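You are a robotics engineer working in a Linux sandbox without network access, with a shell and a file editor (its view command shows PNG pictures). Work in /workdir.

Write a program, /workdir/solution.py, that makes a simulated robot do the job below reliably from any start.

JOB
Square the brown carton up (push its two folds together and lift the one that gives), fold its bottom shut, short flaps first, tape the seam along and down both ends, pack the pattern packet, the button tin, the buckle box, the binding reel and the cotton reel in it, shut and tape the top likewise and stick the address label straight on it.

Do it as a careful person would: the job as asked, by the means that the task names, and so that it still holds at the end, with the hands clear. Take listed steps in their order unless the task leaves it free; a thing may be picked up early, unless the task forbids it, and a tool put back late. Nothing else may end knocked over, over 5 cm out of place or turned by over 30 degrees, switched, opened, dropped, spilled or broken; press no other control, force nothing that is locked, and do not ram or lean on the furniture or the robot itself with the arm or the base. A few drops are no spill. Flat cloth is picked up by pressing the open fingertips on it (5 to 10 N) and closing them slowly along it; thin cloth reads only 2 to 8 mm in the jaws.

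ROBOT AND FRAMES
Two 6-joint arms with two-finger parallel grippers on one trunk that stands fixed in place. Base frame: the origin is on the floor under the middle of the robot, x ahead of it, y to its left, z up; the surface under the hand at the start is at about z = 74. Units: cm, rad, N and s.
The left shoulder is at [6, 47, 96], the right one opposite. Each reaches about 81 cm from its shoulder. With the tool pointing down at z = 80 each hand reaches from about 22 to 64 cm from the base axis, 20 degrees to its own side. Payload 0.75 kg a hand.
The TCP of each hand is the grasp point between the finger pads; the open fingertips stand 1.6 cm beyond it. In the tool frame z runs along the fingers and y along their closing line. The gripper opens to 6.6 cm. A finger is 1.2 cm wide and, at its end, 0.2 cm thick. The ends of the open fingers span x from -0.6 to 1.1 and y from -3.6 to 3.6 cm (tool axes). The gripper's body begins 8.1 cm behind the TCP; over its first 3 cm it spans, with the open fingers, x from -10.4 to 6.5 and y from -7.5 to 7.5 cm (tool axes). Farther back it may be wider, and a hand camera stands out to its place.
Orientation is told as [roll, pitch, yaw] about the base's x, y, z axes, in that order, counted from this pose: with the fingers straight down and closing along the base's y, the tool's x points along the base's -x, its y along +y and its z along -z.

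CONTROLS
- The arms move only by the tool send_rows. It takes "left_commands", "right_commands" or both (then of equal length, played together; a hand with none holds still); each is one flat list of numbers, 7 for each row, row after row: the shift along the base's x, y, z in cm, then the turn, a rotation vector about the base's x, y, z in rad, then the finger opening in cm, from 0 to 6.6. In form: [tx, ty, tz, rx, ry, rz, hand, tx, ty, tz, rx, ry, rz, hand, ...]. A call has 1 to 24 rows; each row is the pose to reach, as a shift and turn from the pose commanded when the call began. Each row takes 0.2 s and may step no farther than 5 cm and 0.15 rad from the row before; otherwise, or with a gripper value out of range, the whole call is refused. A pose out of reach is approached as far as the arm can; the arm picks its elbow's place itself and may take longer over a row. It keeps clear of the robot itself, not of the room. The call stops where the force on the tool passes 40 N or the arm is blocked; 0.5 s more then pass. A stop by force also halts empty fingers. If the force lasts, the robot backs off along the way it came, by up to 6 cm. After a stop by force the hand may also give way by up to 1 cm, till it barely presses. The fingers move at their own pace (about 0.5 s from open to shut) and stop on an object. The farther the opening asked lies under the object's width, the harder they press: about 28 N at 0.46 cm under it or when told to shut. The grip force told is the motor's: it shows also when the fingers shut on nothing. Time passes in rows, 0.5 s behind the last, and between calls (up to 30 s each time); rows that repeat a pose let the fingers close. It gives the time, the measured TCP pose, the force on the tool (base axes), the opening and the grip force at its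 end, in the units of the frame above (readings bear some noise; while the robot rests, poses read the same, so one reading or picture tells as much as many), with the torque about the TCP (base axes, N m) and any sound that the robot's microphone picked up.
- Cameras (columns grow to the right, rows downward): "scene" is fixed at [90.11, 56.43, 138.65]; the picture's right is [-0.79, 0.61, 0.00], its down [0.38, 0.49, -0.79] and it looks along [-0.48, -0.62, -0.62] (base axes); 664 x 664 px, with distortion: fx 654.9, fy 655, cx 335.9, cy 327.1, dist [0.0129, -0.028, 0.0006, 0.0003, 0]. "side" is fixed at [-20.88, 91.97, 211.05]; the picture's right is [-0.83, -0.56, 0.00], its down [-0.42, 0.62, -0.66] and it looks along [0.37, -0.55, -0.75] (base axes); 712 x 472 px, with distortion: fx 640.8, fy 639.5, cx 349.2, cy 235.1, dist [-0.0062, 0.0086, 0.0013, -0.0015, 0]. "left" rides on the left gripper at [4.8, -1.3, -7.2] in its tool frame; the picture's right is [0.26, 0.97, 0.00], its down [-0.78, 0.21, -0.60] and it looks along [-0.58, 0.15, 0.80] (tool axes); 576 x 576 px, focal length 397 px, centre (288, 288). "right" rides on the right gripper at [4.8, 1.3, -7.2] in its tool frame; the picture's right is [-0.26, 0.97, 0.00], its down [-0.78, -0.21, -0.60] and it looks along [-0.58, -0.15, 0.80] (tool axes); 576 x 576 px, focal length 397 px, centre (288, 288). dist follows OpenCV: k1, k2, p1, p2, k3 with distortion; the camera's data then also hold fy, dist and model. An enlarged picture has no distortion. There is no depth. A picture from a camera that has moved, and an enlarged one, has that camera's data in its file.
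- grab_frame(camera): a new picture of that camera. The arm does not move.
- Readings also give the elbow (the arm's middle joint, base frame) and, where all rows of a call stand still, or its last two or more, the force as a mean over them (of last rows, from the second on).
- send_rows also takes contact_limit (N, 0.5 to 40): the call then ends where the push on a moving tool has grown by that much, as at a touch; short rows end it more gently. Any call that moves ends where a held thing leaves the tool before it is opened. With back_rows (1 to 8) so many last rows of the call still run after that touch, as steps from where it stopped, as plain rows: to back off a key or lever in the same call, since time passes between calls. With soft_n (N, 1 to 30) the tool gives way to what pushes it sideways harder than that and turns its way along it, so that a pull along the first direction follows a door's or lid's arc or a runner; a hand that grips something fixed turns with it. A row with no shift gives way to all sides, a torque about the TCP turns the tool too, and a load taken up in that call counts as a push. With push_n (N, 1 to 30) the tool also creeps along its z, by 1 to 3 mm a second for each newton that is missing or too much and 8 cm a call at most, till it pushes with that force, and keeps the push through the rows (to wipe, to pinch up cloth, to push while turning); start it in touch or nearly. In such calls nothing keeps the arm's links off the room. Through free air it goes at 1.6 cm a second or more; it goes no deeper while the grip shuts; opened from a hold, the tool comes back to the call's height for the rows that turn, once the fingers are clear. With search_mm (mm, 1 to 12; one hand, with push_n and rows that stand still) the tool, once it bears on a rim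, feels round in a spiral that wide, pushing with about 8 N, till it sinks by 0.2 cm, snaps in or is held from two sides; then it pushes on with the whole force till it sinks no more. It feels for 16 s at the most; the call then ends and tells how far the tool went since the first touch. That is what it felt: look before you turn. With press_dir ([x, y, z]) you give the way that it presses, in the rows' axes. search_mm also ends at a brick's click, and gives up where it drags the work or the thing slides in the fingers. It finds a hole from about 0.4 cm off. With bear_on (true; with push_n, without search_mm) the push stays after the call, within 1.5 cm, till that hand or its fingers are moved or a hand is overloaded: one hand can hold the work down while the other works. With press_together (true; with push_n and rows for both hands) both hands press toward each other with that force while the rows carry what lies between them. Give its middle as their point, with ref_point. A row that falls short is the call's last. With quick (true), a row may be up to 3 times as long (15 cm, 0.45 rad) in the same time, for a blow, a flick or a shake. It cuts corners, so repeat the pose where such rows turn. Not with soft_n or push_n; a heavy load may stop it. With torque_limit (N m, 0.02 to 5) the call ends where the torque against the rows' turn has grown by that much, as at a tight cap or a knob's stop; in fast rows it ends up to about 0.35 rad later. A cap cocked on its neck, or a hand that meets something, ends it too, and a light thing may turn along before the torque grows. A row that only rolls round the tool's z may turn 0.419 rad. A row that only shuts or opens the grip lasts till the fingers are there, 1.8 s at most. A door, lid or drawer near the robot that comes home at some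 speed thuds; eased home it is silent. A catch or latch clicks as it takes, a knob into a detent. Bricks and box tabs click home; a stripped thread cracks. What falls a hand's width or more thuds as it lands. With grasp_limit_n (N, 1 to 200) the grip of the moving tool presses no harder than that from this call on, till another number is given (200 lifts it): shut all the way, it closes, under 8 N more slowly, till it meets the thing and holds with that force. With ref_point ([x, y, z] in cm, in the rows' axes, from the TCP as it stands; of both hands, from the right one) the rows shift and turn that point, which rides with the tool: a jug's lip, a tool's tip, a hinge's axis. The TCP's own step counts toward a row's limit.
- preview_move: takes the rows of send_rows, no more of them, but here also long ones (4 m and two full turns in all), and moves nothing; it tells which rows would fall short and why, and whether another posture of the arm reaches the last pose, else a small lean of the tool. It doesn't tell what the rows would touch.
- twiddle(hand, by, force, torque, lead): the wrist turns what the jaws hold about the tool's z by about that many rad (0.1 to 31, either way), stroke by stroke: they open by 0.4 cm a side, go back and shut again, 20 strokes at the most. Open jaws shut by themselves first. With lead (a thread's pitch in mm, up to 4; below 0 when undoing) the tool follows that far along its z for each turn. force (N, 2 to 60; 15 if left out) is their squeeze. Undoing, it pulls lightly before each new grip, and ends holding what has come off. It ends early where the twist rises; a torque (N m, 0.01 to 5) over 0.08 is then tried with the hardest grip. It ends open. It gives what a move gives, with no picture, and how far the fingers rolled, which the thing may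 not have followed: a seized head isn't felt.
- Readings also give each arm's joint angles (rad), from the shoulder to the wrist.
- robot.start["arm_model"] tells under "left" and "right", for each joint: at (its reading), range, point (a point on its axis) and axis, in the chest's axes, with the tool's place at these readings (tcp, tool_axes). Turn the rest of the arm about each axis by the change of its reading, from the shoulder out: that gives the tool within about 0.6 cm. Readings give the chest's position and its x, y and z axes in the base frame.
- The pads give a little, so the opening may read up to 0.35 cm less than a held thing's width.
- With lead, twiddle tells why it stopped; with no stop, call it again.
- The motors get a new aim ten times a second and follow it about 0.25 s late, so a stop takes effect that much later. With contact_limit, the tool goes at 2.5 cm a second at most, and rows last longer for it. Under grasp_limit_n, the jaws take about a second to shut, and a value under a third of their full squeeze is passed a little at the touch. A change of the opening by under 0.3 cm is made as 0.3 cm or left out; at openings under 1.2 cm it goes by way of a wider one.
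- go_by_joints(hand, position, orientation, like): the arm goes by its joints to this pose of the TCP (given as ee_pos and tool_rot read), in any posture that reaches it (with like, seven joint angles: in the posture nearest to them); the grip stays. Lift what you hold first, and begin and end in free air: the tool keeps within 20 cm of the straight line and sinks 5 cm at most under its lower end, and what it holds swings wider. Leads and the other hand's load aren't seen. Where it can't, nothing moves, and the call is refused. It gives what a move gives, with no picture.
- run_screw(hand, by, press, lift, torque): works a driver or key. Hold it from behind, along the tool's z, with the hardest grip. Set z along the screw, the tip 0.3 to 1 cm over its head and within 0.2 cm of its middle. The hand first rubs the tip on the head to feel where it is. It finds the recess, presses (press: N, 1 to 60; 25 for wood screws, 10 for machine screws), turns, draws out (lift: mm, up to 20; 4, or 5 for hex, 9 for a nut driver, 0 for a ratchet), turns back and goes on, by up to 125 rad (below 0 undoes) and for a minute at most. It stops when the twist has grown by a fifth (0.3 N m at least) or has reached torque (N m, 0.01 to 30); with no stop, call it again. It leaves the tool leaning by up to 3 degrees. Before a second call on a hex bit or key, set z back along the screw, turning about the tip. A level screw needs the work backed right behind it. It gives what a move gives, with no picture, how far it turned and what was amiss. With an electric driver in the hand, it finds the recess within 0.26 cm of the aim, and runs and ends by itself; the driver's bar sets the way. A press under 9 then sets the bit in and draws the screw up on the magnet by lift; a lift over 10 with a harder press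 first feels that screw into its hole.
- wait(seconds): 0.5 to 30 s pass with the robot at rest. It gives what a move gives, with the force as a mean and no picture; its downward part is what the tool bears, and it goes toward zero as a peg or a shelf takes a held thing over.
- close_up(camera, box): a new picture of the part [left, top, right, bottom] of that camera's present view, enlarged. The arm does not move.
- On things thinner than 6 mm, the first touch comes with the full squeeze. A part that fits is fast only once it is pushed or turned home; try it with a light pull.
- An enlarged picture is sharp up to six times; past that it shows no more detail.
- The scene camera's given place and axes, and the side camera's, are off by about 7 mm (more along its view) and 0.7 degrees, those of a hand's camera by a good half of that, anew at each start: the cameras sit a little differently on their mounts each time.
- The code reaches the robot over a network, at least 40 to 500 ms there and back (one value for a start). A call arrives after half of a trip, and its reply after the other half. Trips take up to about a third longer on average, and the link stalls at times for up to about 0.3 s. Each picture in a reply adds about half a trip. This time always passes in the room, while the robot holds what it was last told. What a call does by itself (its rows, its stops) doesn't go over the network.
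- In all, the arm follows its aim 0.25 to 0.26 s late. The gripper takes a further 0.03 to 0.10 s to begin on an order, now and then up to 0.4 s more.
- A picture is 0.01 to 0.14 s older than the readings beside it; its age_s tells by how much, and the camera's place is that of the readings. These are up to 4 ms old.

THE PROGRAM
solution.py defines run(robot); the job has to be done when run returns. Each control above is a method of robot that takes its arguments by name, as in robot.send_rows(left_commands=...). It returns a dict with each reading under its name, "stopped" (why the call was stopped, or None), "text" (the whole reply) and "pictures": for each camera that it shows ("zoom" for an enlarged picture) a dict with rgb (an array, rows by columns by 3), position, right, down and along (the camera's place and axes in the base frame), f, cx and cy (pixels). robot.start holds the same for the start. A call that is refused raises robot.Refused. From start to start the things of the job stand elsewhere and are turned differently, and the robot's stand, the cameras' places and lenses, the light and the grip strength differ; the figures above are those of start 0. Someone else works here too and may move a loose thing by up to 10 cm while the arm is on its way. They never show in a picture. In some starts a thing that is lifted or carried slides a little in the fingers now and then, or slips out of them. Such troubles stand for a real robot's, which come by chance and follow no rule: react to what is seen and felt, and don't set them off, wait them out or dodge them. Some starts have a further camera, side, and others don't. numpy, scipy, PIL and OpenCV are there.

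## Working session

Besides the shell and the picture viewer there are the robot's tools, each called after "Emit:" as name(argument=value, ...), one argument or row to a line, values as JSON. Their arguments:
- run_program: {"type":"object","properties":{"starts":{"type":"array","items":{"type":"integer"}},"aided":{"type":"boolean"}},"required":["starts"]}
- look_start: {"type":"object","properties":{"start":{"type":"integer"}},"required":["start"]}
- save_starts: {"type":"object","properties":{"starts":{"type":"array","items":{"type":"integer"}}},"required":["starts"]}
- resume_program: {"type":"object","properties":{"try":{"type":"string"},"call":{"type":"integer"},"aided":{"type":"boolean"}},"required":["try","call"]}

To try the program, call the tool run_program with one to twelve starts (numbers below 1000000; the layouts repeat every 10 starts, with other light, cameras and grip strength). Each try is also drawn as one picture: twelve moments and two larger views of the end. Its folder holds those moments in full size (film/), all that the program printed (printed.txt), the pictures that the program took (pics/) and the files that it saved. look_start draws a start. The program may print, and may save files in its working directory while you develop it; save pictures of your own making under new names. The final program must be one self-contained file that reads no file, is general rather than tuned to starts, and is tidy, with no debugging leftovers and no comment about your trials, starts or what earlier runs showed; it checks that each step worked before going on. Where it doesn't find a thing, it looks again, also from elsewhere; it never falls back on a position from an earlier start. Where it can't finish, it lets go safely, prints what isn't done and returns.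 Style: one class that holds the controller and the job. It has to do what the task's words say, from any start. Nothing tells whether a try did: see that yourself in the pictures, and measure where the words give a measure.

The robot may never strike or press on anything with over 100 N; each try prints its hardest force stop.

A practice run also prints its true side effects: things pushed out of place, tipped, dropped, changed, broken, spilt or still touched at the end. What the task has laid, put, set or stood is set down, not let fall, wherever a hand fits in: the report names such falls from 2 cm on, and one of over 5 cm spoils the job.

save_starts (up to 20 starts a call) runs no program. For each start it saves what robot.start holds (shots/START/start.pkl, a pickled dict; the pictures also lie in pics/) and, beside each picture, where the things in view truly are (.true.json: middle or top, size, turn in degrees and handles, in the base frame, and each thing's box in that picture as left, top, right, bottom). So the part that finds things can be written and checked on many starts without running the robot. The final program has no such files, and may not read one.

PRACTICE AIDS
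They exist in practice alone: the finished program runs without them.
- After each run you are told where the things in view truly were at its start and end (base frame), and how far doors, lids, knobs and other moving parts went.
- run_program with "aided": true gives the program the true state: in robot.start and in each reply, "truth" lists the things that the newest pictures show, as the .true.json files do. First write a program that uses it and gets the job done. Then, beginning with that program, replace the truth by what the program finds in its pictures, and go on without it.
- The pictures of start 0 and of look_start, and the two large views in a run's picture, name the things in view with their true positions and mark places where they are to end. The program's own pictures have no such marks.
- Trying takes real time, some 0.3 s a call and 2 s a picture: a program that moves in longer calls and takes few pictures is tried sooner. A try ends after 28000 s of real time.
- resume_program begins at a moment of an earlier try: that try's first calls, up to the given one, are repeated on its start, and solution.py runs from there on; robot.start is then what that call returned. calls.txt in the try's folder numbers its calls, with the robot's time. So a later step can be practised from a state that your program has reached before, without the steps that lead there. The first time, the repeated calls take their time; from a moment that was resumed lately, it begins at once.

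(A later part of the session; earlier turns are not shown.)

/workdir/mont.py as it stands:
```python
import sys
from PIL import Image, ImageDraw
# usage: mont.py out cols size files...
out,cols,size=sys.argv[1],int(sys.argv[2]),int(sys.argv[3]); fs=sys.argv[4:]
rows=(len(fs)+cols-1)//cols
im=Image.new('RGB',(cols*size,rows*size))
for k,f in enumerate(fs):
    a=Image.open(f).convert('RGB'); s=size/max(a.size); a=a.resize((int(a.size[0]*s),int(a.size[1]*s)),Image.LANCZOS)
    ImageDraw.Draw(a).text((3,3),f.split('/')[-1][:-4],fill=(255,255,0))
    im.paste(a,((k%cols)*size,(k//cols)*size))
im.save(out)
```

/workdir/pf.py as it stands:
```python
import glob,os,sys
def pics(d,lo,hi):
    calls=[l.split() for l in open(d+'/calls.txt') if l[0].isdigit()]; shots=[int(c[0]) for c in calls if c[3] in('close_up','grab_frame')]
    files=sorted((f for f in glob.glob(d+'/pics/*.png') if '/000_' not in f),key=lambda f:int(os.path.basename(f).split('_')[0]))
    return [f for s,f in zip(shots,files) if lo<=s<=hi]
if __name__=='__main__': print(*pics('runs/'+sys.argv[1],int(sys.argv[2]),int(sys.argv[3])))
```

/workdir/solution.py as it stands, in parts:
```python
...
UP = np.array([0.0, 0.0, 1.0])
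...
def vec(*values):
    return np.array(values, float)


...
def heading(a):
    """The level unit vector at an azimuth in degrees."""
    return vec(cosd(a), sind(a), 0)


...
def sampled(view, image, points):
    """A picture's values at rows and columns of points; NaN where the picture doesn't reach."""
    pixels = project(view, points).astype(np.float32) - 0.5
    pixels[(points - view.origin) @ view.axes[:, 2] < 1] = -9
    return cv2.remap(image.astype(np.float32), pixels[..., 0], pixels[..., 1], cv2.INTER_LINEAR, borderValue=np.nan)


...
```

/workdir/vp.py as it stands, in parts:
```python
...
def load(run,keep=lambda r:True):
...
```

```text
truly, at the start (base frame, cm): brown carton middle [39.0, 0.2, 74.2], turned -99.0 degrees; pattern packet middle [54.8, 49.3, 75.9], turned -6.0 degrees; brown carton inside top [34.6, 0.8, 81.8], turned -99.0 degrees; button tin middle [48.7, 41.0, 76.1], turned -10.0 degrees; buckle box middle [57.6, 39.4, 76.0], turned -18.0 degrees; binding reel middle [47.1, 32.6, 76.0], turned -10.0 degrees; cotton reel middle [56.0, 30.9, 77.4], turned -10.0 degrees; address label middle [46.8, -48.1, 82.4], turned -90.0 degrees; brown carton left wall middle [39.5, 3.6, 74.8], turned to 2.0 degrees (shut 90.0, open 0.0); brown carton front bottom flap middle [30.2, 1.5, 74.2], turned to 0.0 degrees (shut 90.0, open 0.0); brown carton left bottom flap middle [31.1, 4.9, 74.8], turned to 0.0 degrees (shut 90.0, open 0.0); brown carton back wall middle [36.7, -14.7, 75.1], turned to 178.0 degrees (shut 90.0, open 0.0); brown carton back bottom flap middle [27.9, -13.3, 75.1], turned to 0.0 degrees (shut 90.0, open 0.0); brown carton front top flap middle [47.7, -1.2, 74.2], turned to 0.0 degrees (shut 90.0, open 0.0); brown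 carton left top flap middle [47.9, 2.3, 74.8], turned to 0.0 degrees (shut 90.0, open 0.0); brown carton back top flap middle [45.5, -16.0, 75.1], turned to 0.0 degrees (shut 90.0, open 0.0)
truly, at the end (base frame, cm): brown carton middle [46.8, -0.5, 79.2], turned -92.0 degrees; pattern packet middle [50.3, 15.3, 75.0], turned -64.0 degrees; brown carton inside top [39.1, -0.2, 74.8], turned -92.0 degrees; button tin middle [48.7, 41.0, 76.1], turned -10.0 degrees; buckle box middle [57.6, 39.4, 76.0], turned -18.0 degrees; binding reel middle [47.1, 32.6, 76.0], turned -10.0 degrees; cotton reel middle [56.0, 30.9, 77.4], turned -10.0 degrees; address label middle [46.8, -48.1, 82.4], turned -90.0 degrees; label feeder middle [49.4, -48.1, 78.6], turned -90.0 degrees; packing tool board middle [44.4, -41.3, 74.4], turned -90.0 degrees; red tape gun middle [44.4, -35.4, 77.8], turned 8.0 degrees; goods board middle [52.8, 38.6, 74.4], turned -10.0 degrees
truly, parts that move: brown carton left wall turns from 90 (shut) to 0 (open) degrees: 2 at the start, 2 to 135 on the way, 87.4 at the end; brown carton front bottom flap turns from 90 (shut) to 0 (open) degrees: 0 at the start, -1.8 to 90.3 on the way, 90.1 at the end; brown carton left bottom flap turns from 90 (shut) to 0 (open) degrees: 0 at the start, 0 to 127.4 on the way, 89.8 at the end; brown carton back wall turns from 90 (shut) to 0 (open) degrees: 178 at the start, 45 to 178 on the way, 92.6 at the end; brown carton back bottom flap turns from 90 (shut) to 0 (open) degrees: 0 at the start, -5.9 to 90.3 on the way, 90.1 at the end; brown carton front top flap turns from 90 (shut) to 0 (open) degrees: 0 at the start, -41.2 to 8.5 on the way, -17.9 at the end; brown carton left top flap turns from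 90 (shut) to 0 (open) degrees: 0 at the start, 0 to 0 on the way, 0 at the end; brown carton back top flap turns from 90 (shut) to 0 (open) degrees: 0 at the start, -43.5 to 1.8 on the way, -19 at the end
Stopped: the pattern packet is not to be seen. Not done: pack the goods; shut the top; tape the top; stick the label on.

start 1008: the program ran to its end; ended at 814 s after 497 calls; force stops 0; side effects: none; picture: runs/076_start1008/film.png
truly, at the start (base frame, cm): brown carton middle [38.6, 11.7, 74.2], turned -83.0 degrees; pattern packet middle [55.4, 38.2, 75.9], turned -105.0 degrees; brown carton inside top [34.1, 11.1, 81.8], turned -83.0 degrees; button tin middle [48.2, 45.4, 76.1], turned -109.0 degrees; buckle box middle [45.3, 36.9, 76.0], turned -117.0 degrees; binding reel middle [40.0, 48.2, 76.0], turned -109.0 degrees; cotton reel middle [37.1, 39.7, 77.4], turned -109.0 degrees; address label middle [47.0, -39.5, 82.4], turned -89.0 degrees; brown carton back bottom flap middle [31.6, -4.3, 75.1], turned to 0.0 degrees (shut 90.0, open 0.0); brown carton back wall middle [40.4, -3.2, 75.1], turned to 178.0 degrees (shut 90.0, open 0.0); brown carton front bottom flap middle [29.7, 10.6, 74.2], turned to 0.0 degrees (shut 90.0, open 0.0); brown carton back top flap middle [49.2, -2.1, 75.1], turned to 0.0 degrees (shut 90.0, open 0.0); brown carton left bottom flap middle [29.7, 14.1, 74.8], turned to 0.0 degrees (shut 90.0, open 0.0); brown carton left wall middle [38.1, 15.1, 74.8], turned to 2.0 degrees (shut 90.0, open 0.0); brown carton front top flap middle [47.4, 12.7, 74.2], turned to 0.0 degrees (shut 90.0, open 0.0); brown carton left top flap middle [46.6, 16.2, 74.8], turned to 0.0 degrees (shut 90.0, open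 0.0)
truly, at the end (base frame, cm): brown carton middle [43.5, 0.7, 79.2], turned -30.0 degrees; pattern packet middle [38.2, -5.0, 75.7], turned -29.0 degrees; button tin middle [41.0, -6.7, 77.9], turned -109.0 degrees; buckle box middle [35.3, -3.4, 77.8], turned -29.0 degrees; binding reel middle [40.7, -6.5, 80.2], turned -93.0 degrees; cotton reel middle [45.9, -9.4, 77.2], turned -7.0 degrees; address label middle [38.1, -8.8, 84.5], turned -120.0 degrees; label feeder middle [49.6, -39.4, 78.6], turned -89.0 degrees; goods board middle [45.2, 41.7, 74.4], turned -109.0 degrees; packing tool board middle [44.4, -32.7, 74.4], turned -89.0 degrees; red tape gun middle [44.1, -26.6, 77.8], turned 12.0 degrees
truly, parts that move: brown carton back bottom flap turns from 90 (shut) to 0 (open) degrees: 0 at the start, -5.7 to 90.3 on the way, 90 at the end; brown carton back wall turns from 90 (shut) to 0 (open) degrees: 178 at the start, 45 to 178 on the way, 91 at the end; brown carton front bottom flap turns from 90 (shut) to 0 (open) degrees: 0 at the start, -1.8 to 90.3 on the way, 90 at the end; brown carton back top flap turns from 90 (shut) to 0 (open) degrees: 0 at the start, -41.3 to 90.4 on the way, 90.2 at the end; brown carton left bottom flap turns from 90 (shut) to 0 (open) degrees: 0 at the start, 0 to 127.5 on the way, 89.7 at the end; brown carton left wall turns from 90 (shut) to 0 (open) degrees: 2 at the start, 2 to 135 on the way, 89 at the end; brown carton front top flap turns from 90 (shut) to 0 (open) degrees: 0 at the start, -39.3 to 90.3 on the way, 90.3 at the end; brown carton left top flap turns from 90 (shut) to 0 (open) degrees: 0 at the start, 0 to 128.5 on the way, 89.9 at the end
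The carton is packed, taped and labelled.

start 1009: the program ran to its end; ended at 824 s after 499 calls; force stops 0; side effects: none; picture: runs/076_start1009/film.png
truly, at the start (base frame, cm): brown carton middle [39.8, -5.5, 74.2], turned -107.0 degrees; pattern packet middle [45.8, 25.9, 75.9], turned 138.0 degrees; brown carton inside top [35.5, -4.3, 81.8], turned -107.0 degrees; button tin middle [55.6, 29.1, 76.1], turned 134.0 degrees; buckle box middle [49.3, 35.6, 76.0], turned 126.0 degrees; binding reel middle [61.7, 35.1, 76.0], turned 134.0 degrees; cotton reel middle [55.5, 41.5, 77.4], turned 134.0 degrees; address label middle [46.0, -55.3, 82.4], turned -91.0 degrees; goods board middle [53.6, 33.4, 74.4], turned 134.0 degrees; brown carton front bottom flap middle [31.3, -3.0, 74.2], turned to 0.0 degrees (shut 90.0, open 0.0); brown carton back bottom flap middle [27.0, -17.3, 75.1], turned to 0.0 degrees (shut 90.0, open 0.0); brown carton left bottom flap middle [32.7, 0.3, 74.8], turned to 0.0 degrees (shut 90.0, open 0.0); brown carton back wall middle [35.5, -19.9, 75.1], turned to 178.0 degrees (shut 90.0, open 0.0); brown carton left wall middle [40.8, -2.2, 74.8], turned to 2.0 degrees (shut 90.0, open 0.0); brown carton right bottom flap middle [26.3, -20.8, 74.4], turned to -0.0 degrees (shut 90.0, open 0.0); brown carton left top flap middle [48.9, -4.6, 74.8], turned to 0.0 degrees (shut 90.0, open 0.0)
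truly, at the end (base frame, cm): brown carton middle [43.3, 0.8, 79.2], turned -30.0 degrees; pattern packet middle [37.6, -4.9, 75.7], turned 151.0 degrees; brown carton inside top [39.5, -5.9, 74.8], turned -30.0 degrees; button tin middle [40.8, -6.8, 77.9], turned 164.0 degrees; buckle box middle [35.2, -3.8, 77.8], turned 151.0 degrees; binding reel middle [40.3, -6.5, 80.2], turned 149.0 degrees; cotton reel middle [45.6, -9.4, 77.2], turned 177.0 degrees; address label middle [37.9, -8.5, 84.5], turned -119.0 degrees; label feeder middle [48.6, -55.3, 78.6], turned -91.0 degrees; red tape gun middle [43.5, -42.0, 77.8], turned 10.0 degrees; packing tool board middle [43.6, -48.4, 74.4], turned -91.0 degrees; goods board middle [53.6, 33.4, 74.4], turned 134.0 degrees
truly, parts that move: brown carton front bottom flap turns from 90 (shut) to 0 (open) degrees: 0 at the start, -0.6 to 90.3 on the way, 90 at the end; brown carton back bottom flap turns from 90 (shut) to 0 (open) degrees: 0 at the start, -6.5 to 90.3 on the way, 90 at the end; brown carton left bottom flap turns from 90 (shut) to 0 (open) degrees: 0 at the start, 0 to 127.9 on the way, 89.7 at the end; brown carton back wall turns from 90 (shut) to 0 (open) degrees: 178 at the start, 45 to 178 on the way, 91.1 at the end; brown carton left wall turns from 90 (shut) to 0 (open) degrees: 2 at the start, 2 to 135 on the way, 88.9 at the end; brown carton right bottom flap turns from 90 (shut) to 0 (open) degrees: -0 at the start, -0 to 127.2 on the way, 89.7 at the end; brown carton left top flap turns from 90 (shut) to 0 (open) degrees: 0 at the start, 0 to 128.7 on the way, 89.9 at the end; brown carton front top flap turns from 90 (shut) to 0 (open) degrees: 0 at the start, -40.4 to 90.3 on the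 way, 90.2 at the end
The carton is packed, taped and labelled.

start 1010: the program ran to its end; ended at 783 s after 489 calls; force stops 0; side effects: none; picture: runs/076_start1010/film.png
truly, at the start (base frame, cm): brown carton middle [40.7, -2.8, 74.2], turned -97.0 degrees; pattern packet middle [46.2, 17.1, 75.9], turned -180.0 degrees; brown carton inside top [36.2, -2.3, 81.8], turned -97.0 degrees; button tin middle [51.3, 26.0, 76.1], turned 176.0 degrees; buckle box middle [42.3, 26.6, 76.0], turned 168.0 degrees; binding reel middle [51.9, 34.6, 76.0], turned 176.0 degrees; cotton reel middle [42.9, 35.2, 77.4], turned 176.0 degrees; address label middle [48.9, -53.2, 82.4], turned -94.0 degrees; brown carton back wall middle [39.0, -17.7, 75.1], turned to 178.0 degrees (shut 90.0, open 0.0); brown carton back top flap middle [47.8, -18.7, 75.1], turned to 0.0 degrees (shut 90.0, open 0.0); brown carton back bottom flap middle [30.1, -16.7, 75.1], turned to 0.0 degrees (shut 90.0, open 0.0); brown carton left wall middle [41.1, 0.6, 74.8], turned to 2.0 degrees (shut 90.0, open 0.0); brown carton front top flap middle [49.5, -3.9, 74.2], turned to 0.0 degrees (shut 90.0, open 0.0); brown carton front bottom flap middle [31.8, -1.8, 74.2], turned to 0.0 degrees (shut 90.0, open 0.0); brown carton left top flap middle [49.5, -0.3, 74.8], turned to 0.0 degrees (shut 90.0, open 0.0); brown carton left bottom flap middle [32.6, 1.6, 74.8], turned to 0.0 degrees (shut 90.0, open 0.0)
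truly, at the end (base frame, cm): brown carton middle [44.2, 0.4, 79.2], turned -31.0 degrees; pattern packet middle [38.2, -5.2, 75.7], turned 150.0 degrees; brown carton inside top [40.2, -6.1, 74.8], turned -31.0 degrees; button tin middle [41.2, -7.3, 77.9], turned -155.0 degrees; buckle box middle [35.8, -4.1, 77.8], turned 149.0 degrees; binding reel middle [40.9, -7.3, 80.2], turned -170.0 degrees; cotton reel middle [46.1, -10.2, 77.2], turned -82.0 degrees; address label middle [38.4, -8.6, 84.5], turned -122.0 degrees; label feeder middle [51.5, -53.4, 78.6], turned -94.0 degrees; red tape gun middle [47.3, -40.3, 77.8], turned 2.0 degrees; packing tool board middle [47.0, -46.2, 74.4], turned -94.0 degrees; goods board middle [46.9, 27.9, 74.4], turned 176.0 degrees
truly, parts that move: brown carton back wall turns from 90 (shut) to 0 (open) degrees: 178 at the start, 45 to 178 on the way, 91.2 at the end; brown carton back top flap turns from 90 (shut) to 0 (open) degrees: 0 at the start, -41.7 to 90.4 on the way, 90.2 at the end; brown carton back bottom flap turns from 90 (shut) to 0 (open) degrees: 0 at the start, -6 to 90.3 on the way, 90 at the end; brown carton left wall turns from 90 (shut) to 0 (open) degrees: 2 at the start, 2 to 135 on the way, 88.8 at the end; brown carton front top flap turns from 90 (shut) to 0 (open) degrees: 0 at the start, -40.3 to 90.3 on the way, 90.2 at the end; brown carton front bottom flap turns from 90 (shut) to 0 (open) degrees: 0 at the start, -2.2 to 90.3 on the way, 90 at the end; brown carton left top flap turns from 90 (shut) to 0 (open) degrees: 0 at the start, 0 to 126.6 on the way, 89.9 at the end; brown carton left bottom flap turns from 90 (shut) to 0 (open) degrees: 0 at the start, 0 to 127.3 on the way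, 89.7 at the end
The carton is packed, taped and labelled.

start 1011: the program ran to its end; ended at 813 s after 542 calls; force stops 0; side effects: none; picture: runs/076_start1011/film.png
truly, at the start (base frame, cm): brown carton middle [44.7, -0.1, 74.2], turned -100.0 degrees; pattern packet middle [43.7, 30.0, 75.9], turned 135.0 degrees; brown carton inside top [40.3, 0.7, 81.8], turned -100.0 degrees; button tin middle [53.6, 32.7, 76.1], turned 131.0 degrees; buckle box middle [47.7, 39.5, 76.0], turned 123.0 degrees; binding reel middle [60.1, 38.3, 76.0], turned 131.0 degrees; cotton reel middle [54.2, 45.1, 77.4], turned 131.0 degrees; address label middle [51.3, -50.7, 82.4], turned -91.0 degrees; brown carton back bottom flap middle [33.4, -13.3, 75.1], turned to 0.0 degrees (shut 90.0, open 0.0); brown carton front bottom flap middle [35.9, 1.4, 74.2], turned to 0.0 degrees (shut 90.0, open 0.0); brown carton left bottom flap middle [36.9, 4.8, 74.8], turned to 0.0 degrees (shut 90.0, open 0.0); brown carton back wall middle [42.1, -14.8, 75.1], turned to 178.0 degrees (shut 90.0, open 0.0); brown carton left wall middle [45.3, 3.4, 74.8], turned to 2.0 degrees (shut 90.0, open 0.0); brown carton back top flap middle [50.9, -16.4, 75.1], turned to 0.0 degrees (shut 90.0, open 0.0); brown carton left top flap middle [53.6, 1.9, 74.8], turned to 0.0 degrees (shut 90.0, open 0.0); brown carton front top flap middle [53.4, -1.6, 74.2], turned to 0.0 degrees (shut 90.0, open 0.0)
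truly, at the end (base frame, cm): brown carton middle [43.8, -0.3, 79.2], turned -31.0 degrees; pattern packet middle [38.0, -5.6, 75.7], turned 148.0 degrees; brown carton inside top [39.8, -6.8, 74.8], turned -31.0 degrees; button tin middle [41.2, -7.8, 77.9], turned 149.0 degrees; buckle box middle [35.9, -4.5, 77.8], turned 149.0 degrees; binding reel middle [40.7, -7.4, 80.2], turned 101.0 degrees; cotton reel middle [45.6, -10.4, 77.2], turned 174.0 degrees; address label middle [38.0, -9.5, 84.5], turned -121.0 degrees; label feeder middle [53.9, -50.7, 78.6], turned -91.0 degrees; packing tool board middle [48.9, -43.9, 74.4], turned -91.0 degrees; red tape gun middle [48.5, -37.1, 77.8], turned 16.0 degrees; goods board middle [51.9, 37.1, 74.4], turned 131.0 degrees
truly, parts that move: brown carton back bottom flap turns from 90 (shut) to 0 (open) degrees: 0 at the start, -5.5 to 90.3 on the way, 90 at the end; brown carton front bottom flap turns from 90 (shut) to 0 (open) degrees: 0 at the start, -2.2 to 90.3 on the way, 90 at the end; brown carton left bottom flap turns from 90 (shut) to 0 (open) degrees: 0 at the start, 0 to 127.2 on the way, 89.7 at the end; brown carton back wall turns from 90 (shut) to 0 (open) degrees: 178 at the start, 45 to 178 on the way, 91.1 at the end; brown carton left wall turns from 90 (shut) to 0 (open) degrees: 2 at the start, 2 to 135 on the way, 88.9 at the end; brown carton back top flap turns from 90 (shut) to 0 (open) degrees: 0 at the start, -40.8 to 90.4 on the way, 90.2 at the end; brown carton left top flap turns from 90 (shut) to 0 (open) degrees: 0 at the start, 0 to 128.4 on the way, 89.9 at the end; brown carton front top flap turns from 90 (shut) to 0 (open) degrees: 0 at the start, -40.9 to 90.3 on the way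, 90.2 at the end
The carton is packed, taped and labelled.
```

```bash
cd /workdir; cat runs/076_start1007/printed.txt; sed -n '245,290p' runs/076_start1007/calls.txt | cut -c1-170; python3 pf.py 076_start1007 255 290
```

```text
Stopped: the pattern packet is not to be seen. Not done: pack the goods; shut the top; tape the top; stick the label on.
245 443.4 s close_up
246 443.9 s close_up
247 444.6 s close_up
248 444.9 s close_up
249 447.6 s send_rows
250 447.8 s grab_frame
251 448.2 s grab_frame
252 449.4 s send_rows
253 450.5 s send_rows
254 451.4 s send_rows
255 451.6 s grab_frame
256 453.2 s send_rows
257 454.8 s send_rows
258 456.5 s send_rows
259 460.5 s send_rows
260 461.9 s send_rows
261 463.1 s send_rows
262 464.0 s go_by_joints
263 467.2 s send_rows
264 467.4 s close_up
265 467.7 s close_up
266 468.4 s close_up
267 468.7 s close_up
268 470.5 s send_rows
269 470.7 s grab_frame
270 475.5 s send_rows
271 475.7 s grab_frame
272 481.4 s send_rows
273 485.6 s send_rows
274 485.8 s grab_frame
275 491.6 s send_rows
276 497.1 s send_rows
277 498.8 s send_rows
278 498.9 s grab_frame
279 504.7 s send_rows
280 509.6 s send_rows
281 509.7 s grab_frame
282 510.9 s send_rows
283 512.6 s send_rows
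284 516.7 s send_rows
285 517.6 s send_rows
286 519.3 s send_rows
287 520.6 s send_rows
runs/076_start1007/pics/294_left.png runs/076_start1007/pics/304_zoom.png runs/076_start1007/pics/305_zoom.png runs/076_start1007/pics/306_zoom.png runs/076_start1007/pics/307_zoom.png runs/076_start1007/pics/309_left.png runs/076_start1007/pics/311_left.png runs/076_start1007/pics/314_left.png runs/076_start1007/pics/319_left.png runs/076_start1007/pics/322_left.png
```

View /workdir/runs/076_start1007/film.png

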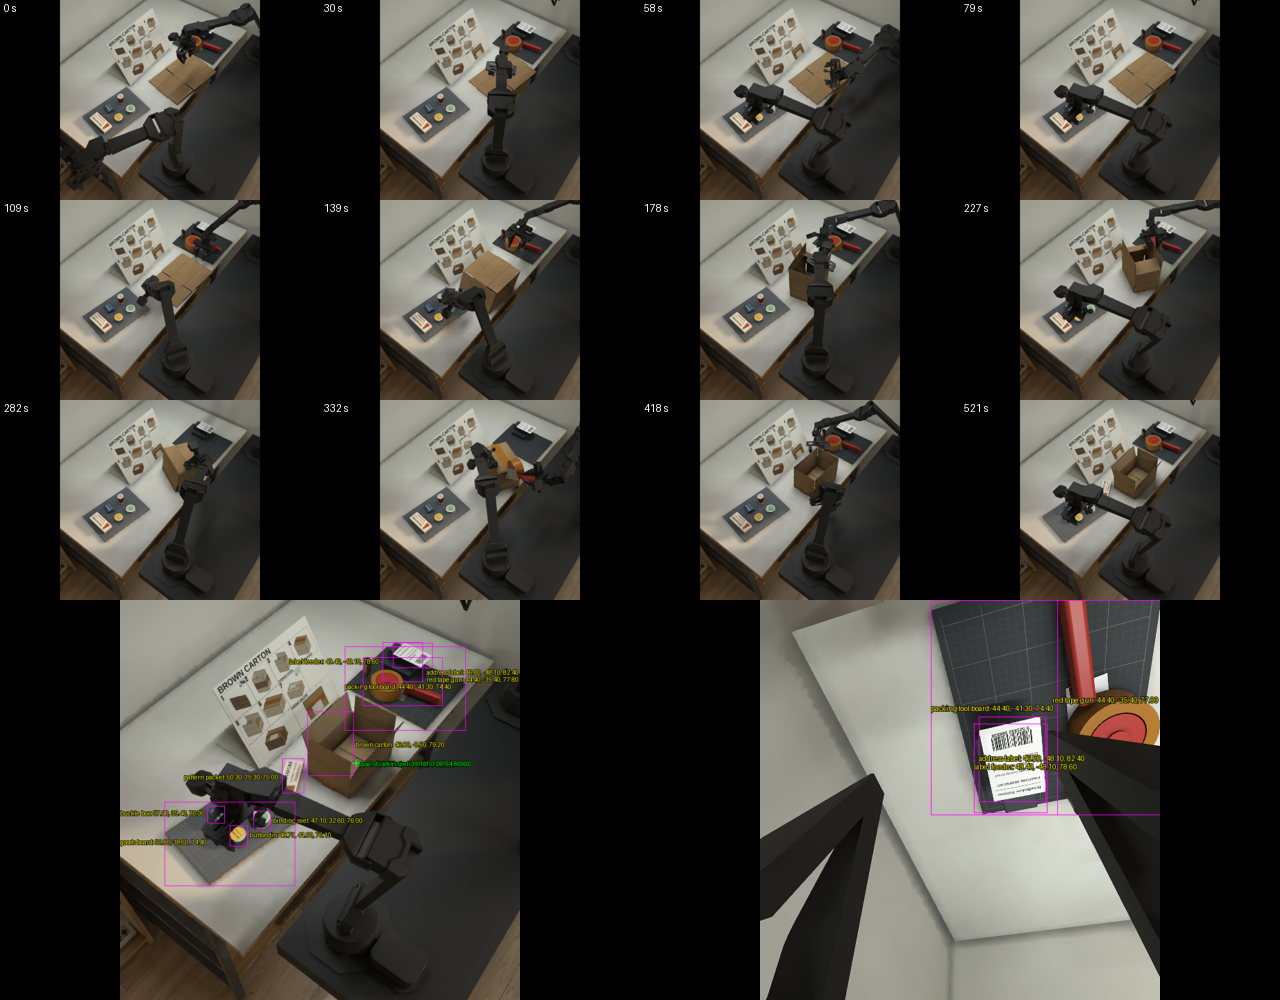

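```bash
cd /workdir && P=runs/076_start1007/pics; python3 mont.py v/m.png 4 400 $P/294_left.png $P/304_zoom.png $P/306_zoom.png $P/307_zoom.png $P/309_left.png $P/311_left.png $P/314_left.png $P/319_left.png $P/322_left.png; ls $P | sed -n '/^29[0-9]/p;/^30[0-9]/p' | grep png | tr '\n' ' '; grep -h "!! #" runs/0{67,68,70,71,72,75}_*/log.txt | grep -i "leaves\|left the\|slip\|held" | cut -c1-200 | head -40
```

```text
290_left.png 294_left.png 304_zoom.png 305_zoom.png 306_zoom.png 307_zoom.png 309_left.png   !! #300 put_in:1512 stopped in row 4 (left hand): the held thing left the tool; the commanded pose is now the 
  !! #336 put_in:1516 stopped in row 4 (left hand): the held thing left the tool; the commanded pose is now the 
  !! #317 put_in:1521 stopped in row 4 (left hand): the held thing left the tool; the commanded pose is now the 
  !! #273 put_in:1562 stopped in row 5 (left hand): the held thing left the tool; the commanded pose is now the 
  !! #317 put_in:1562 stopped in row 5 (left hand): the held thing left the tool; the commanded pose is now the 
  !! #315 put_in:1586 stopped in row 4 (left hand): the held thing left the tool; the commanded pose is now the 
  !! #467 take_gun:1299 stopped in row 7 (right hand): the held thing left the tool; the commanded pose is now the
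  !! #355 put_in:1586 stopped in row 9 (left hand): the held thing left the tool; the commanded pose is now the  heard:thud
  !! #285 put_in:1586 stopped in row 4 (left hand): the held thing left the tool; the commanded pose is now the 
  !! #321 put_in:1586 stopped in row 4 (left hand): the held thing left the tool; the commanded pose is now the 
  !! #443 take_gun:1299 stopped in row 6 (right hand): the held thing left the tool; the commanded pose is now the
```

View /workdir/v/m.png

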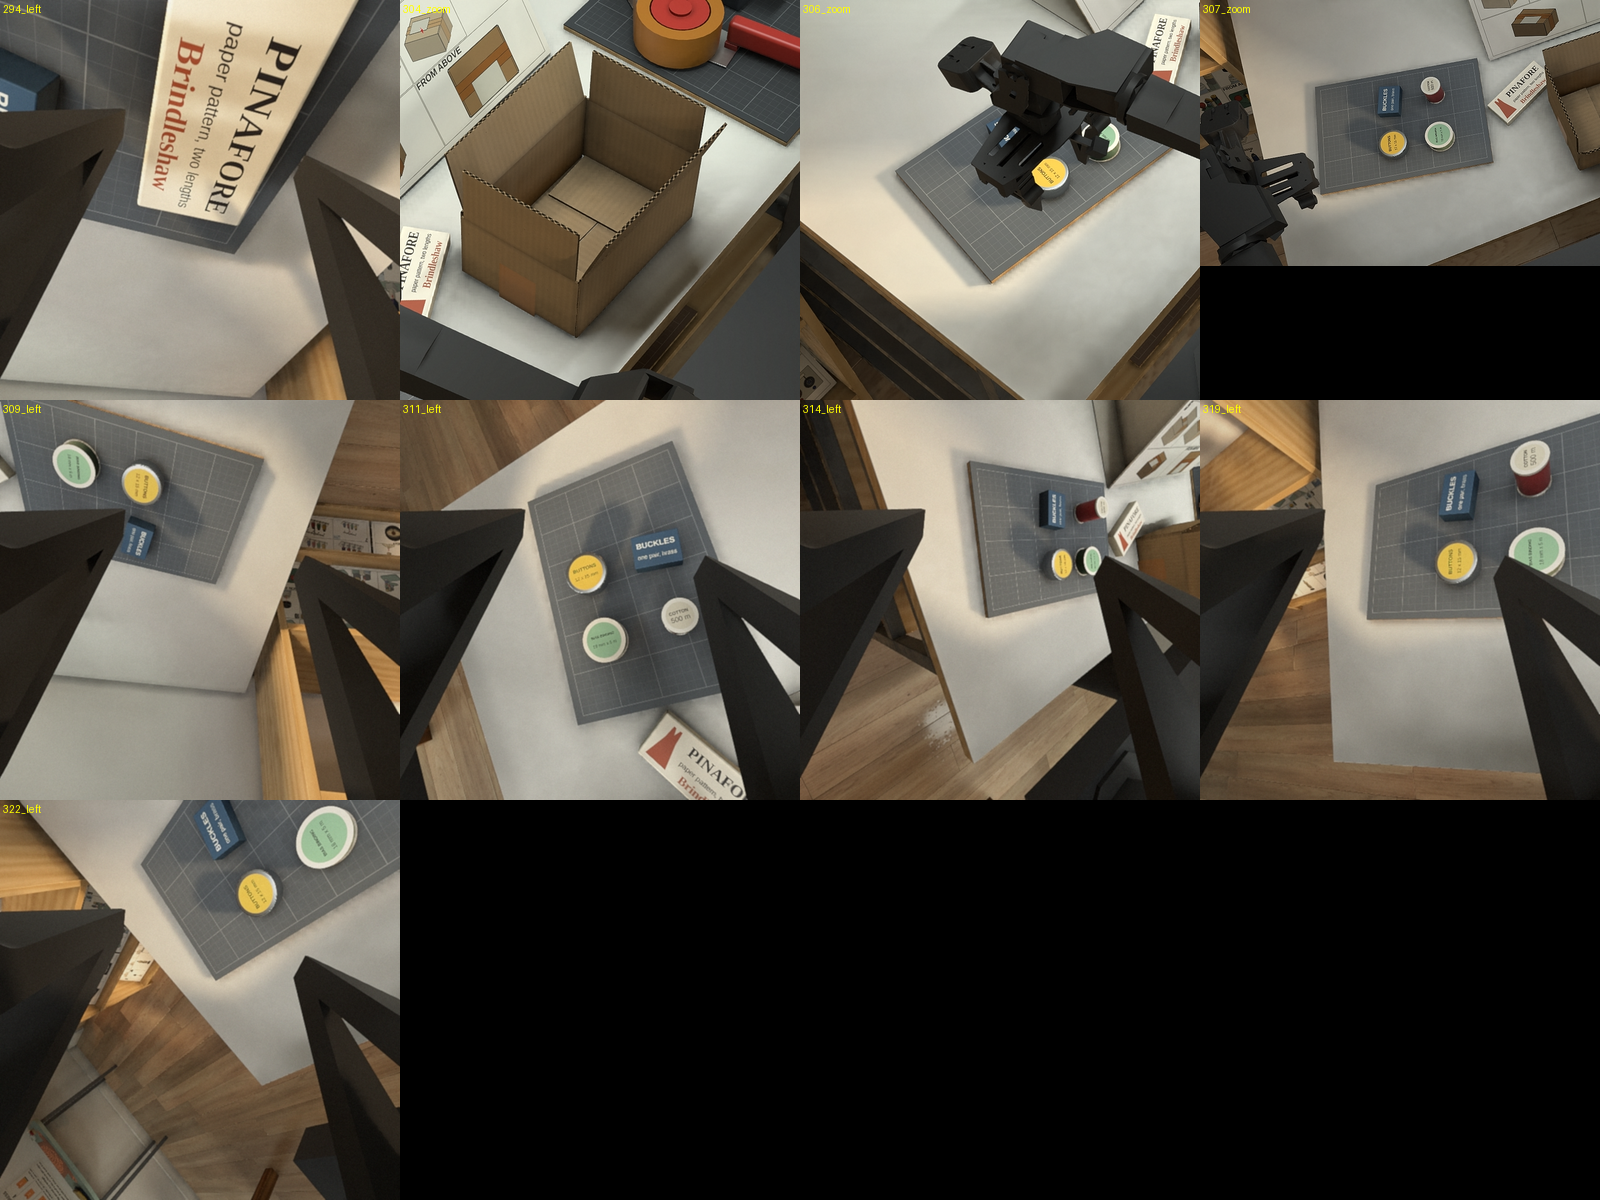

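```bash
cd /workdir && cp solution.py old/final076.py && grep -l "row 9 (left hand): the held" runs/0*/log.txt; for f in $(grep -l "held thing left" runs/0*/log.txt); do echo == $f; grep -B2 -A7 "held thing left" $f | cut -c1-190 | grep -v "fit \[3[0-9]" | head -n 12; done | head -n 120; cat exp.py
```

```text
runs/075_start206/log.txt
== runs/026_start15/log.txt
stood t47 l[47.1  8.7 99.9] e[-0.1 -0.1 -3.8] F[ 8 -6  1] r[ 37.  -23.1  99. ] e[-0.2  0.   0.4] F[ 1  1 -1] th=67 B[f0 b-1 l-0 r-1] T[b1] C=[32.9, 5.1, 86.6] y-76 t90 
[40.6  3.9 86.6] [-0.2  1.   0. ] [-0. -0. -1.] 66.70
  !! stopped in row 18 (left hand): the held thing left the tool; the commanded pose is now the measured one
90 t57 l[36.  10.9 91.5] e[-1.2  1.  -1.9] F[-5  7 14] r[44.  -2.4 92.5] e[ 0.  -0.3 -0.9] F[-8 -9 -2] th=67 B[f27 b-27 l-9] T[f1 l-1] C=[38.7, 2.1, 92.0] y0 t125 
150 t59 l[36.9 13.6 86.8] e[-0.6  1.6 -2.1] F[2 1 7] r[43.8 -3.7 89.1] e[0.1 0.4 0.2] F[4 6 9] th=55 B[f22 b-27 l-10] T[f-1 r-4] C=[38.0, 2.2, 90.7] y-3 t147 
free t63 l[37.1 16.7 97.8] e[-1.2  0.1 -3.5] F[ 6 -4 -1] r[ 43.2  -8.1 100.5] e[ 0.3  0.6 -0.8] F[8 7 1] th=65 B[f9 b-22 l-2 r-1] T[f-1 l1 r-1] C=[39.9, -1.6, 89.3] y16 t173 
== runs/026_start25/log.txt
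  !! stops so far: 1, the hardest at 40 N | stopped in row 1 (left hand): the force on the tool passed its limit at 40 N (the readings are from after the stop); the commanded pose is now the
90 t70 l[39.2  9.1 96.9] e[2.  0.6 3.6] F[-2  8 25] r[46.5 -6.2 93.2] e[ 2.3 -2.5 -0.2] F[ -3 -12   2] th=73 B[f-14 b-4 l45 r1] T[r2] C=[38.9, -0.9, 86.2] y-23 t88 
  !! stops so far: 1, the hardest at 40 N | stopped in row 1 (left hand): the held thing left the tool; the commanded pose is now the measured one
150 t73 l[39.2  9.1 96.9] e[0. 0. 0.] F[-1  2  3] r[46.6 -6.2 93.1] e[0. 0. 0.] F[-1  0  0] th=73 B[f-14 b-4 l45 r1] T[r2] C=[38.9, -0.8, 86.3] y-23 t88 stopped in row 1 (left hand): the hel
free t78 l[ 38.6  14.8 100.8] e[ 0.1 -0.3 -0.5] F[ 5 -4 -1] r[ 43.1  -9.8 101. ] e[ 0.3  0.4 -0.3] F[8 7 1] th=81 B[f-3 b-4 l20 r1] T[l-1] C=[36.4, -0.9, 86.6] y-37 t90 
== runs/067_start136/log.txt
#293 fit [49.4 40.   0.  74.9] v1 0.00 L13 button tin err[-0.6  0.6  1.2] yaw -88.0
#299 button tin gap 5.24 le[ 0.  -0.  -0.1]F[1 1 4] th=87 B[f90 l90] T[f-16] C[39.2 -1.1 79.2] y87
  !! #300 put_in:1512 stopped in row 4 (left hand): the held thing left the tool; the commanded pose is now the 
#304 fit [ 39.   -0.7  87.4  87.6 -15.7  -0.7 -17.5   1.5] v2 0.03 L43 err[-0.2  0.3  0.   0.6  0.2] th=87 B[b90] T[f-16 b-17] C[39.2 -1.1 79.2] y87
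#308 put gap 0.0 le[-0.1 -0.1  0.1]F[ 1 -2  4] th=87 B[f90 b90 l90 r90] T[f-16 b-17] C[39.2 -1.  79.2] y87
#313 search button tin [49.5 40.   0. ] 1.00
#315 fit [49.7 40.1  0.  75. ] v1 0.00 L12 button tin err[-0.5  0.5  1.3] yaw -89.0
  MOVED #317 button tin [50.2 39.6 76.1] [56.  39.  76.1] near7
  MOVED #318 button tin [56.  39.  76.1] [57.2 38.8 76.1] near8
#321 button tin gap 0.0 le[ 0.1  0.1 -0.3]F[3 1 2] th=87 B[f90 l90] T[f-16] C[39.2 -1.1 79.2] y87
--
#334 button tin gap 5.24 le[ 0.   0.1 -0.1]F[3 0 4] th=87 B[f90 l90] T[f-16] C[39.2 -1.1 79.2] y87
== runs/070_start174/log.txt
#313 fit [50.8 43.4 62.1 74.8] v1 0.00 L25 buckle box err[ 0.3 -0.7 -0.1] yaw 63.0
#316 buckle box gap 3.9 21.3 le[0.2 0.1 0. ]F[ 1 -1  3] th=88 B[f90 l90] C[39.  -0.2 79.2] y88
  !! #317 put_in:1521 stopped in row 4 (left hand): the held thing left the tool; the commanded pose is now the 
#318 put gap 0.0 le[0. 0. 0.]F[-2  0  1] th=88 B[l90] T[f-17] C[39.  -0.2 79.2] y88
#324 fit [ 38.8  -0.6  87.5  87.7 -17.9   2.5 -19.7   1.6] v2 0.02 L82 
#326 search buckle box [51. 43. 80.] 0.79
#328 fit [50.9 42.8 66.4 74.7] v1 0.03 L21 buckle box err[ 0.2 -0.9 -0.2] yaw 67.0
#329 fingers free [8.6 2.8]
#332 fit [51.  42.9 66.3 74.9] v1 0.00 L25 buckle box err[ 0.3 -0.8 -0. ] yaw 67.0
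#335 buckle box gap 3.9 21.1 le[ 0.1  0.  -0. ]F[1 0 4] th=88 B[f90 l90] C[39.  -0.2 79.2] y88
== runs/071_start183/log.txt
#269 fit [68.3 29.3 50.4 75. ] v1 0.01 L20 pattern packet err[ 0.5 -0.6  0.1] yaw -129.0
#272 pattern packet gap 5.68 26.9 le[-0.   0.1  0.2]F[-3  1  4] th=87 B[l90] T[f-16] C[39.4 -0.2 79.2] y88
  !! #273 put_in:1562 stopped in row 5 (left hand): the held thing left the tool; the commanded pose is now the 
#274 put gap 0.0 le[0. 0. 0.]F[ 2 -1  1] th=87 B[l90] T[f-16] C[39.4 -0.2 79.2] y88
#280 fit [ 39.5  -0.6  86.8  87.1 -15.1   0.9 -16.5   1.9] v2 0.00 L86 
#282 search pattern packet [67.5 29.  50. ] 0.92
#284 fit [68.1 29.4 50.6 75. ] v1 0.00 L33 pattern packet err[ 0.4 -0.6  0.1] yaw -129.0
#285 fingers free [4.2 4.3]
#289 fit [68.4 29.6 50.4 74.9] v1 0.01 L18 pattern packet err[ 0.7 -0.4  0. ] yaw -129.0
#292 pattern packet gap 5.68 26.6 le[0.1 0.1 0.3]F[2 1 6] th=87 B[l90] T[f-16] C[39.4 -0.2 79.2] y88
--
#313 fit [64.5 39.   0.  75.3] v1 0.00 L13 button tin err[ 0.4 -0.5  1.6] yaw -133.0
== runs/075_start204/log.txt
#311 fit [47.6 35.2  0.  75.2] v1 0.00 L13 button tin err[ 0.  -0.4  1.5] yaw 71.0
#314 button tin gap 5.18 33.4 le[ 0.1 -0.  -0.1]F[2 0 4] th=87 B[f90 l90] T[f-17] C[39.4 -0.4 79.2] y88
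  !! #315 put_in:1586 stopped in row 4 (left hand): the held thing left the tool; the commanded pose is now the 
#316 put gap 0.0 le[0. 0. 0.]F[-3  0  0] th=87 B[f90 l90] T[f-17] C[39.4 -0.4 79.2] y88
#322 fit [ 39.2  -0.5  87.4  88.  -16.9   1.  -17.9  -0.4] v2 0.03 L77 
#324 search button tin [47. 35.  0.] 1.00
#326 fit [47.1 34.9  0.  75.2] v1 0.00 L12 button tin err[ 0.1 -0.4  1.5] yaw 73.0
#327 fingers free [1.9 3.1]
#331 fit [47.1 34.9  0.  75.3] v1 0.00 L13 button tin err[ 0.1 -0.4  1.5] yaw 73.0
#334 button tin gap 5.18 33.0 le[ 0.  -0.  -0.3]F[1 0 4] th=87 B[f90 b90 l90] T[f-17] C[39.4 -0.4 79.2] y88
--
#464 fit [ 46.1 -33.9   9.6  78.1] v3 0.10 L56 gun err[-0.6 -0.   0.3] tilt 0/0 yaw 9.0
== runs/075_start206/log.txt
#353 binding reel gap 5.04 20.5 le[ 0.3 -0.  -0.1]F[0 0 5] th=87 B[f90 b90 l90] C[39.8 -1.3 79.2] y88
  MOVED #355 binding reel [41.4 39.2 82.6] [49.3 17.4 75.1] near22
  !! #355 put_in:1586 stopped in row 9 (left hand): the held thing left the tool; the commanded pose is now the  heard:thud
#356 put gap 0.0 le[0. 0. 0.]F[ 8 -4  2] th=87 B[f90 l90] T[f-16 b-17] C[39.8 -1.3 79.2] y88
#362 fit [ 39.6  -0.6  87.6  88.1 -15.3   3.6 -16.7  -0.7] v2 0.02 L46 
#364 search binding reel [48.5 18.   0. ] 0.97
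#366 fit [48.5 18.1  0.  74.5] v1 0.01 L11 binding reel err[-0.8  0.7  1.6] yaw -116.0
#367 fingers free [0.3 0. ]
#370 fit [48.6 18.   0.  74.3] v1 0.00 L12 binding reel err[-0.7  0.6  1.4] yaw -116.0
#373 binding reel gap 5.1 20.6 le[ 0.1 -0.1 -0.1]F[2 0 3] th=87 B[f90 b90 l90] T[f-16] C[39.8 -1.3 79.2] y88
== runs/075_start210/log.txt
#284 pattern packet gap 5.46 28.0 le[ 0.1 -0.   0.1]F[-1  0  5] th=87 B[f90 b90 l90] T[f-17] C[36.1 -4.9 79.2] y88
  MOVED #285 pattern packet [46.1 21.1 75.9] [47.2 21.  75.9] near9
  !! #285 put_in:1586 stopped in row 4 (left hand): the held thing left the tool; the commanded pose is now the 
#286 put gap 0.0 le[0. 0. 0.]F[-1  0  1] th=87 B[f90 b90 l90] T[f-17] C[36.1 -4.9 79.2] y88
#292 fit [ 35.9  -5.3  87.3  87.8 -17.2   0.7 -15.7   1.9] v2 0.01 L79 
#294 search pattern packet [ 46.5  20.5 170. ] 0.83
#296 fit [ 47.5  20.5 168.4  74.9] v1 0.00 L44 pattern packet err[ 0.3 -0.5 -0. ] yaw 169.0
#297 fingers free [4.9 3.6]
#301 fit [ 47.5  20.4 168.5  74.8] v1 0.00 L30 pattern packet err[ 0.3 -0.6 -0.1] yaw 169.0
#303 pattern packet gap 6.49 0.1 le[ 0.2 -0.6  1.4]F[-6  0 16] th=87 B[f90 b90 l90] T[f-17] C[36.1 -4.9 79.2] y88
--
#317 fit [ 47.4  20.2 166.9  74.8] v1 0.00 L31 pattern packet err[ 0.3 -0.5 -0.1] yaw 167.0
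== runs/075_start220/log.txt
#440 fit [ 47.5 -40.4   4.1  77.7] v3 0.03 L71 gun err[-0.1 -0.1 -0.1] tilt 0/0 yaw 2.0
#442 gun gap 2.17 q [ 0.2  0.4  2.6 -3.   0.6 -0. ]
  !! #443 take_gun:1299 stopped in row 6 (right hand): the held thing left the tool; the commanded pose is now the
#450 search tape gun [ 46.5 -41.5   0. ] 0.50
#455 fit [ 46.8 -41.8   2.3  77.7] v3 0.01 L96 gun err[-0.  -0.1 -0.1] tilt 0/0 yaw 0.0
#459 fit [ 46.8 -41.8   2.2  77.7] v3 0.02 L80 gun err[-0.  -0.1 -0.1] tilt 0/0 yaw 0.0
#461 gun gap 2.17 q [ 0.1  0.4  2.6 -3.   0.6 -0. ]
#465 fit [52.1  0.   0.4] v3 0.07 L44 gun err[-0.3 -0.5 -0.6] tilt 11/10 yaw 0.0
#470 fit [53.  -0.1  0.1] v3 0.08 L46 gun err[ 0.1 -0.1  0.3] tilt 90/91 yaw 147.0
#474 left seam 0.15 1.04 strip 0.45 0.78
def run(robot):
    s=fresh(robot)
    play(s)
```

```bash
cd /workdir && cat vis.py | head -n 80; cat vp.py | head -n 40; cat runs/076_start1007/pics/311_left.json
```

```text
from solution import *
import tcam
def mkview(pic,white=None):
    rgb=pic['rgb']
    if rgb.ndim<3 or rgb.shape[-1]!=3: rgb=cv2.imdecode(rgb,1)
    if 'dist' in pic:
        K=np.array([[pic['f'],0,pic['cx']],[0,pic['fy'],pic['cy']],[0,0,1]]); K2=K.copy(); K2[1,1]=pic['f']; rgb=cv2.undistort(rgb,K,np.array(pic['dist']),None,K2)
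    U,_,V=np.linalg.svd(np.column_stack([pic['right'],pic['down'],pic['along']]))
    l,r,y,w=tones(rgb,white)
    return SimpleNamespace(rgb=rgb,origin=vec(*pic['position']),axes=U@V,f=pic['f'],centre=vec(pic['cx'],pic['cy']),light=l,red=r,yellow=y,white=w)
def draw(view,solids,samples=None,masks=None,col=(255,0,255)):
    im=view.rgb.copy()
    if masks is not None:
        im[masks[0]]=im[masks[0]]*0.7+vec(76,0,0); im[masks[1]]=im[masks[1]]*0.7+vec(0,0,76)
    for s in solids: cv2.polylines(im,[cv2.convexHull((np.clip(project(view,s),-1e4,1e4)*8-4).round().astype(np.int32))],True,col,1,cv2.LINE_AA,3)
    if samples is not None:
        for p in samples[0]: cv2.circle(im,(int(p[0]),int(p[1])),1,(0,255,0),-1)
    return im
def sheet(ims,cols,size,fn='v/m.png'):
    rows=-(-len(ims)//cols); M=np.zeros((rows*size,cols*size,3),np.uint8)
    for i,im in enumerate(ims):
        k=size/max(im.shape[:2]); im=cv2.resize(im,None,fx=k,fy=k,interpolation=cv2.INTER_AREA)[:size,:size]
        M[i//cols*size:i//cols*size+im.shape[0],i%cols*size:i%cols*size+im.shape[1]]=im; cv2.putText(M,str(i),(i%cols*size+3,i//cols*size+14),0,0.5,(0,255,255),1)
    cv2.imwrite(fn,M[...,::-1])
def flat_from_truth(S):
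    T={}
    for f in glob.glob(f'shots/{S}/pics/*.true.json'):
        for t in json.load(open(f))['things']: T[t['name']]=t
    b=vec(*T['brown carton back wall']['centre'])
    if 'brown carton' in T: a=vec(*T['brown carton']['centre'])
    else: a=b-15*np.cross(UP,T['brown carton back wall']['axis'])
    al=unit((a-b)*vec(1,1,0)); c=(a+b)/2; c[2]=74.35+7.5*sind(2)
    return c,al,T
import json
import solution as m, numpy as np, pickle, cv2, glob, json
from types import SimpleNamespace as N
from PIL import Image
np.set_printoptions(precision=1,suppress=True,linewidth=200)
def load(run,keep=lambda r:True):
    d=f'runs/{run}'; f=open(d+'/views.pkl','rb'); out=[]
    while True:
        try: r=pickle.load(f)
        except EOFError: return out
        if not keep(r): continue
        V=[]
        for v in r['views']:
            v=N(**v); v.rgb=cv2.imdecode(v.rgb,1)
            cam=getattr(v,'camera',None) or min((c for c in('scene','side') if c in r['white']),key=lambda c:np.linalg.norm(v.origin-json.load(open(f'{d}/pics/000_{c}.json'))['position'])) if not hasattr(v,'joints') else getattr(v,'camera',None)
            w=r['white'][cam] if hasattr(v,'camera') else m.tones(np.array(Image.open(f'{d}/pics/000_{cam}.png').convert('RGB')))[3] if cam else None
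            v.light,v.red,v.yellow,_=m.tones(v.rgb,w); h=np.unpackbits(v.hidden)[:v.light.size].reshape(v.light.shape)>0
            v.light[h]=v.red[h]=v.yellow[h]=np.nan; V.append(v)
        r['views']=V; r['run']=run; out.append(r)
def paint(v,masks,solids=()):
    t,b=masks(v); im=v.rgb.astype(float); im[t]=im[t]*0.5+(0,127,0); im[b]=im[b]*0.5+(0,0,127); im=im.astype(np.uint8).copy()
    for so in solids: cv2.polylines(im,[cv2.convexHull((np.clip(m.project(v,so),-1e4,1e4)*8-4).round().astype(np.int32))],True,(255,0,255),1,cv2.LINE_AA,3)
    return im
def sheet(ims,cols,size,fn='v/m.png'):
    T=[]
    for im in ims:
        k=size/max(im.shape[:2]); t=np.zeros((size,size,3),np.uint8); s=cv2.resize(im,None,fx=k,fy=k,interpolation=cv2.INTER_AREA)[:size,:size]; t[:s.shape[0],:s.shape[1]]=s; T.append(t)
    T+=[T[0]*0]*(-len(T)%cols); cv2.imwrite(fn,np.vstack([np.hstack(T[i:i+cols]) for i in range(0,len(T),cols)])[...,::-1])
{"position": [54.69, 28.02, 109.37], "right": [0.8782, -0.41, -0.2459], "down": [-0.4606, -0.8636, -0.2048], "along": [-0.1284, 0.2931, -0.9474], "f": 396.6, "cx": 288.0, "cy": 288.0, "age_s": 0.016}
```

```bash
cd /workdir && cat > t75.py <<'EOF'
import vp, solution as m, numpy as np, cv2, glob
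from solution import vec,turn,UP
ims=[]
for d in sorted(glob.glob('runs/075_*')):
    R=vp.load(d[5:],lambda r:r['tag']=='shape' and len(r['views'])==1 and len(r['x'])==4)
    if not R: continue
    r=R[0]; v=r['views'][0]; x=r['x']
    g=np.stack(np.meshgrid(np.arange(-4.5,4.5,0.03),np.arange(-8,8,0.03),indexing='ij'),-1)
    P=vec(x[0],x[1],x[3]+2)+g[...,1:2]*m.heading(x[2])-g[...,0:1]*m.heading(x[2]+90)
    im=np.nan_to_num(np.dstack([m.sampled(v,v.rgb[...,k],P) for k in range(3)])).astype(np.uint8).copy()
    for a in (-6.5,6.5): cv2.line(im,(int((a+8)/.03),0),(int((a+8)/.03),20),(0,255,0))
    for a in (-2.8,2.8): cv2.line(im,(0,int((a+4.5)/.03)),(20,int((a+4.5)/.03)),(0,255,0))
    ims.append(im)
M=np.vstack([np.hstack(ims[i:i+3]) for i in range(0,12,3)]); cv2.imwrite('v/m.png',M[...,::-1])
EOF
python3 t75.py
```

```text
(no output)
```

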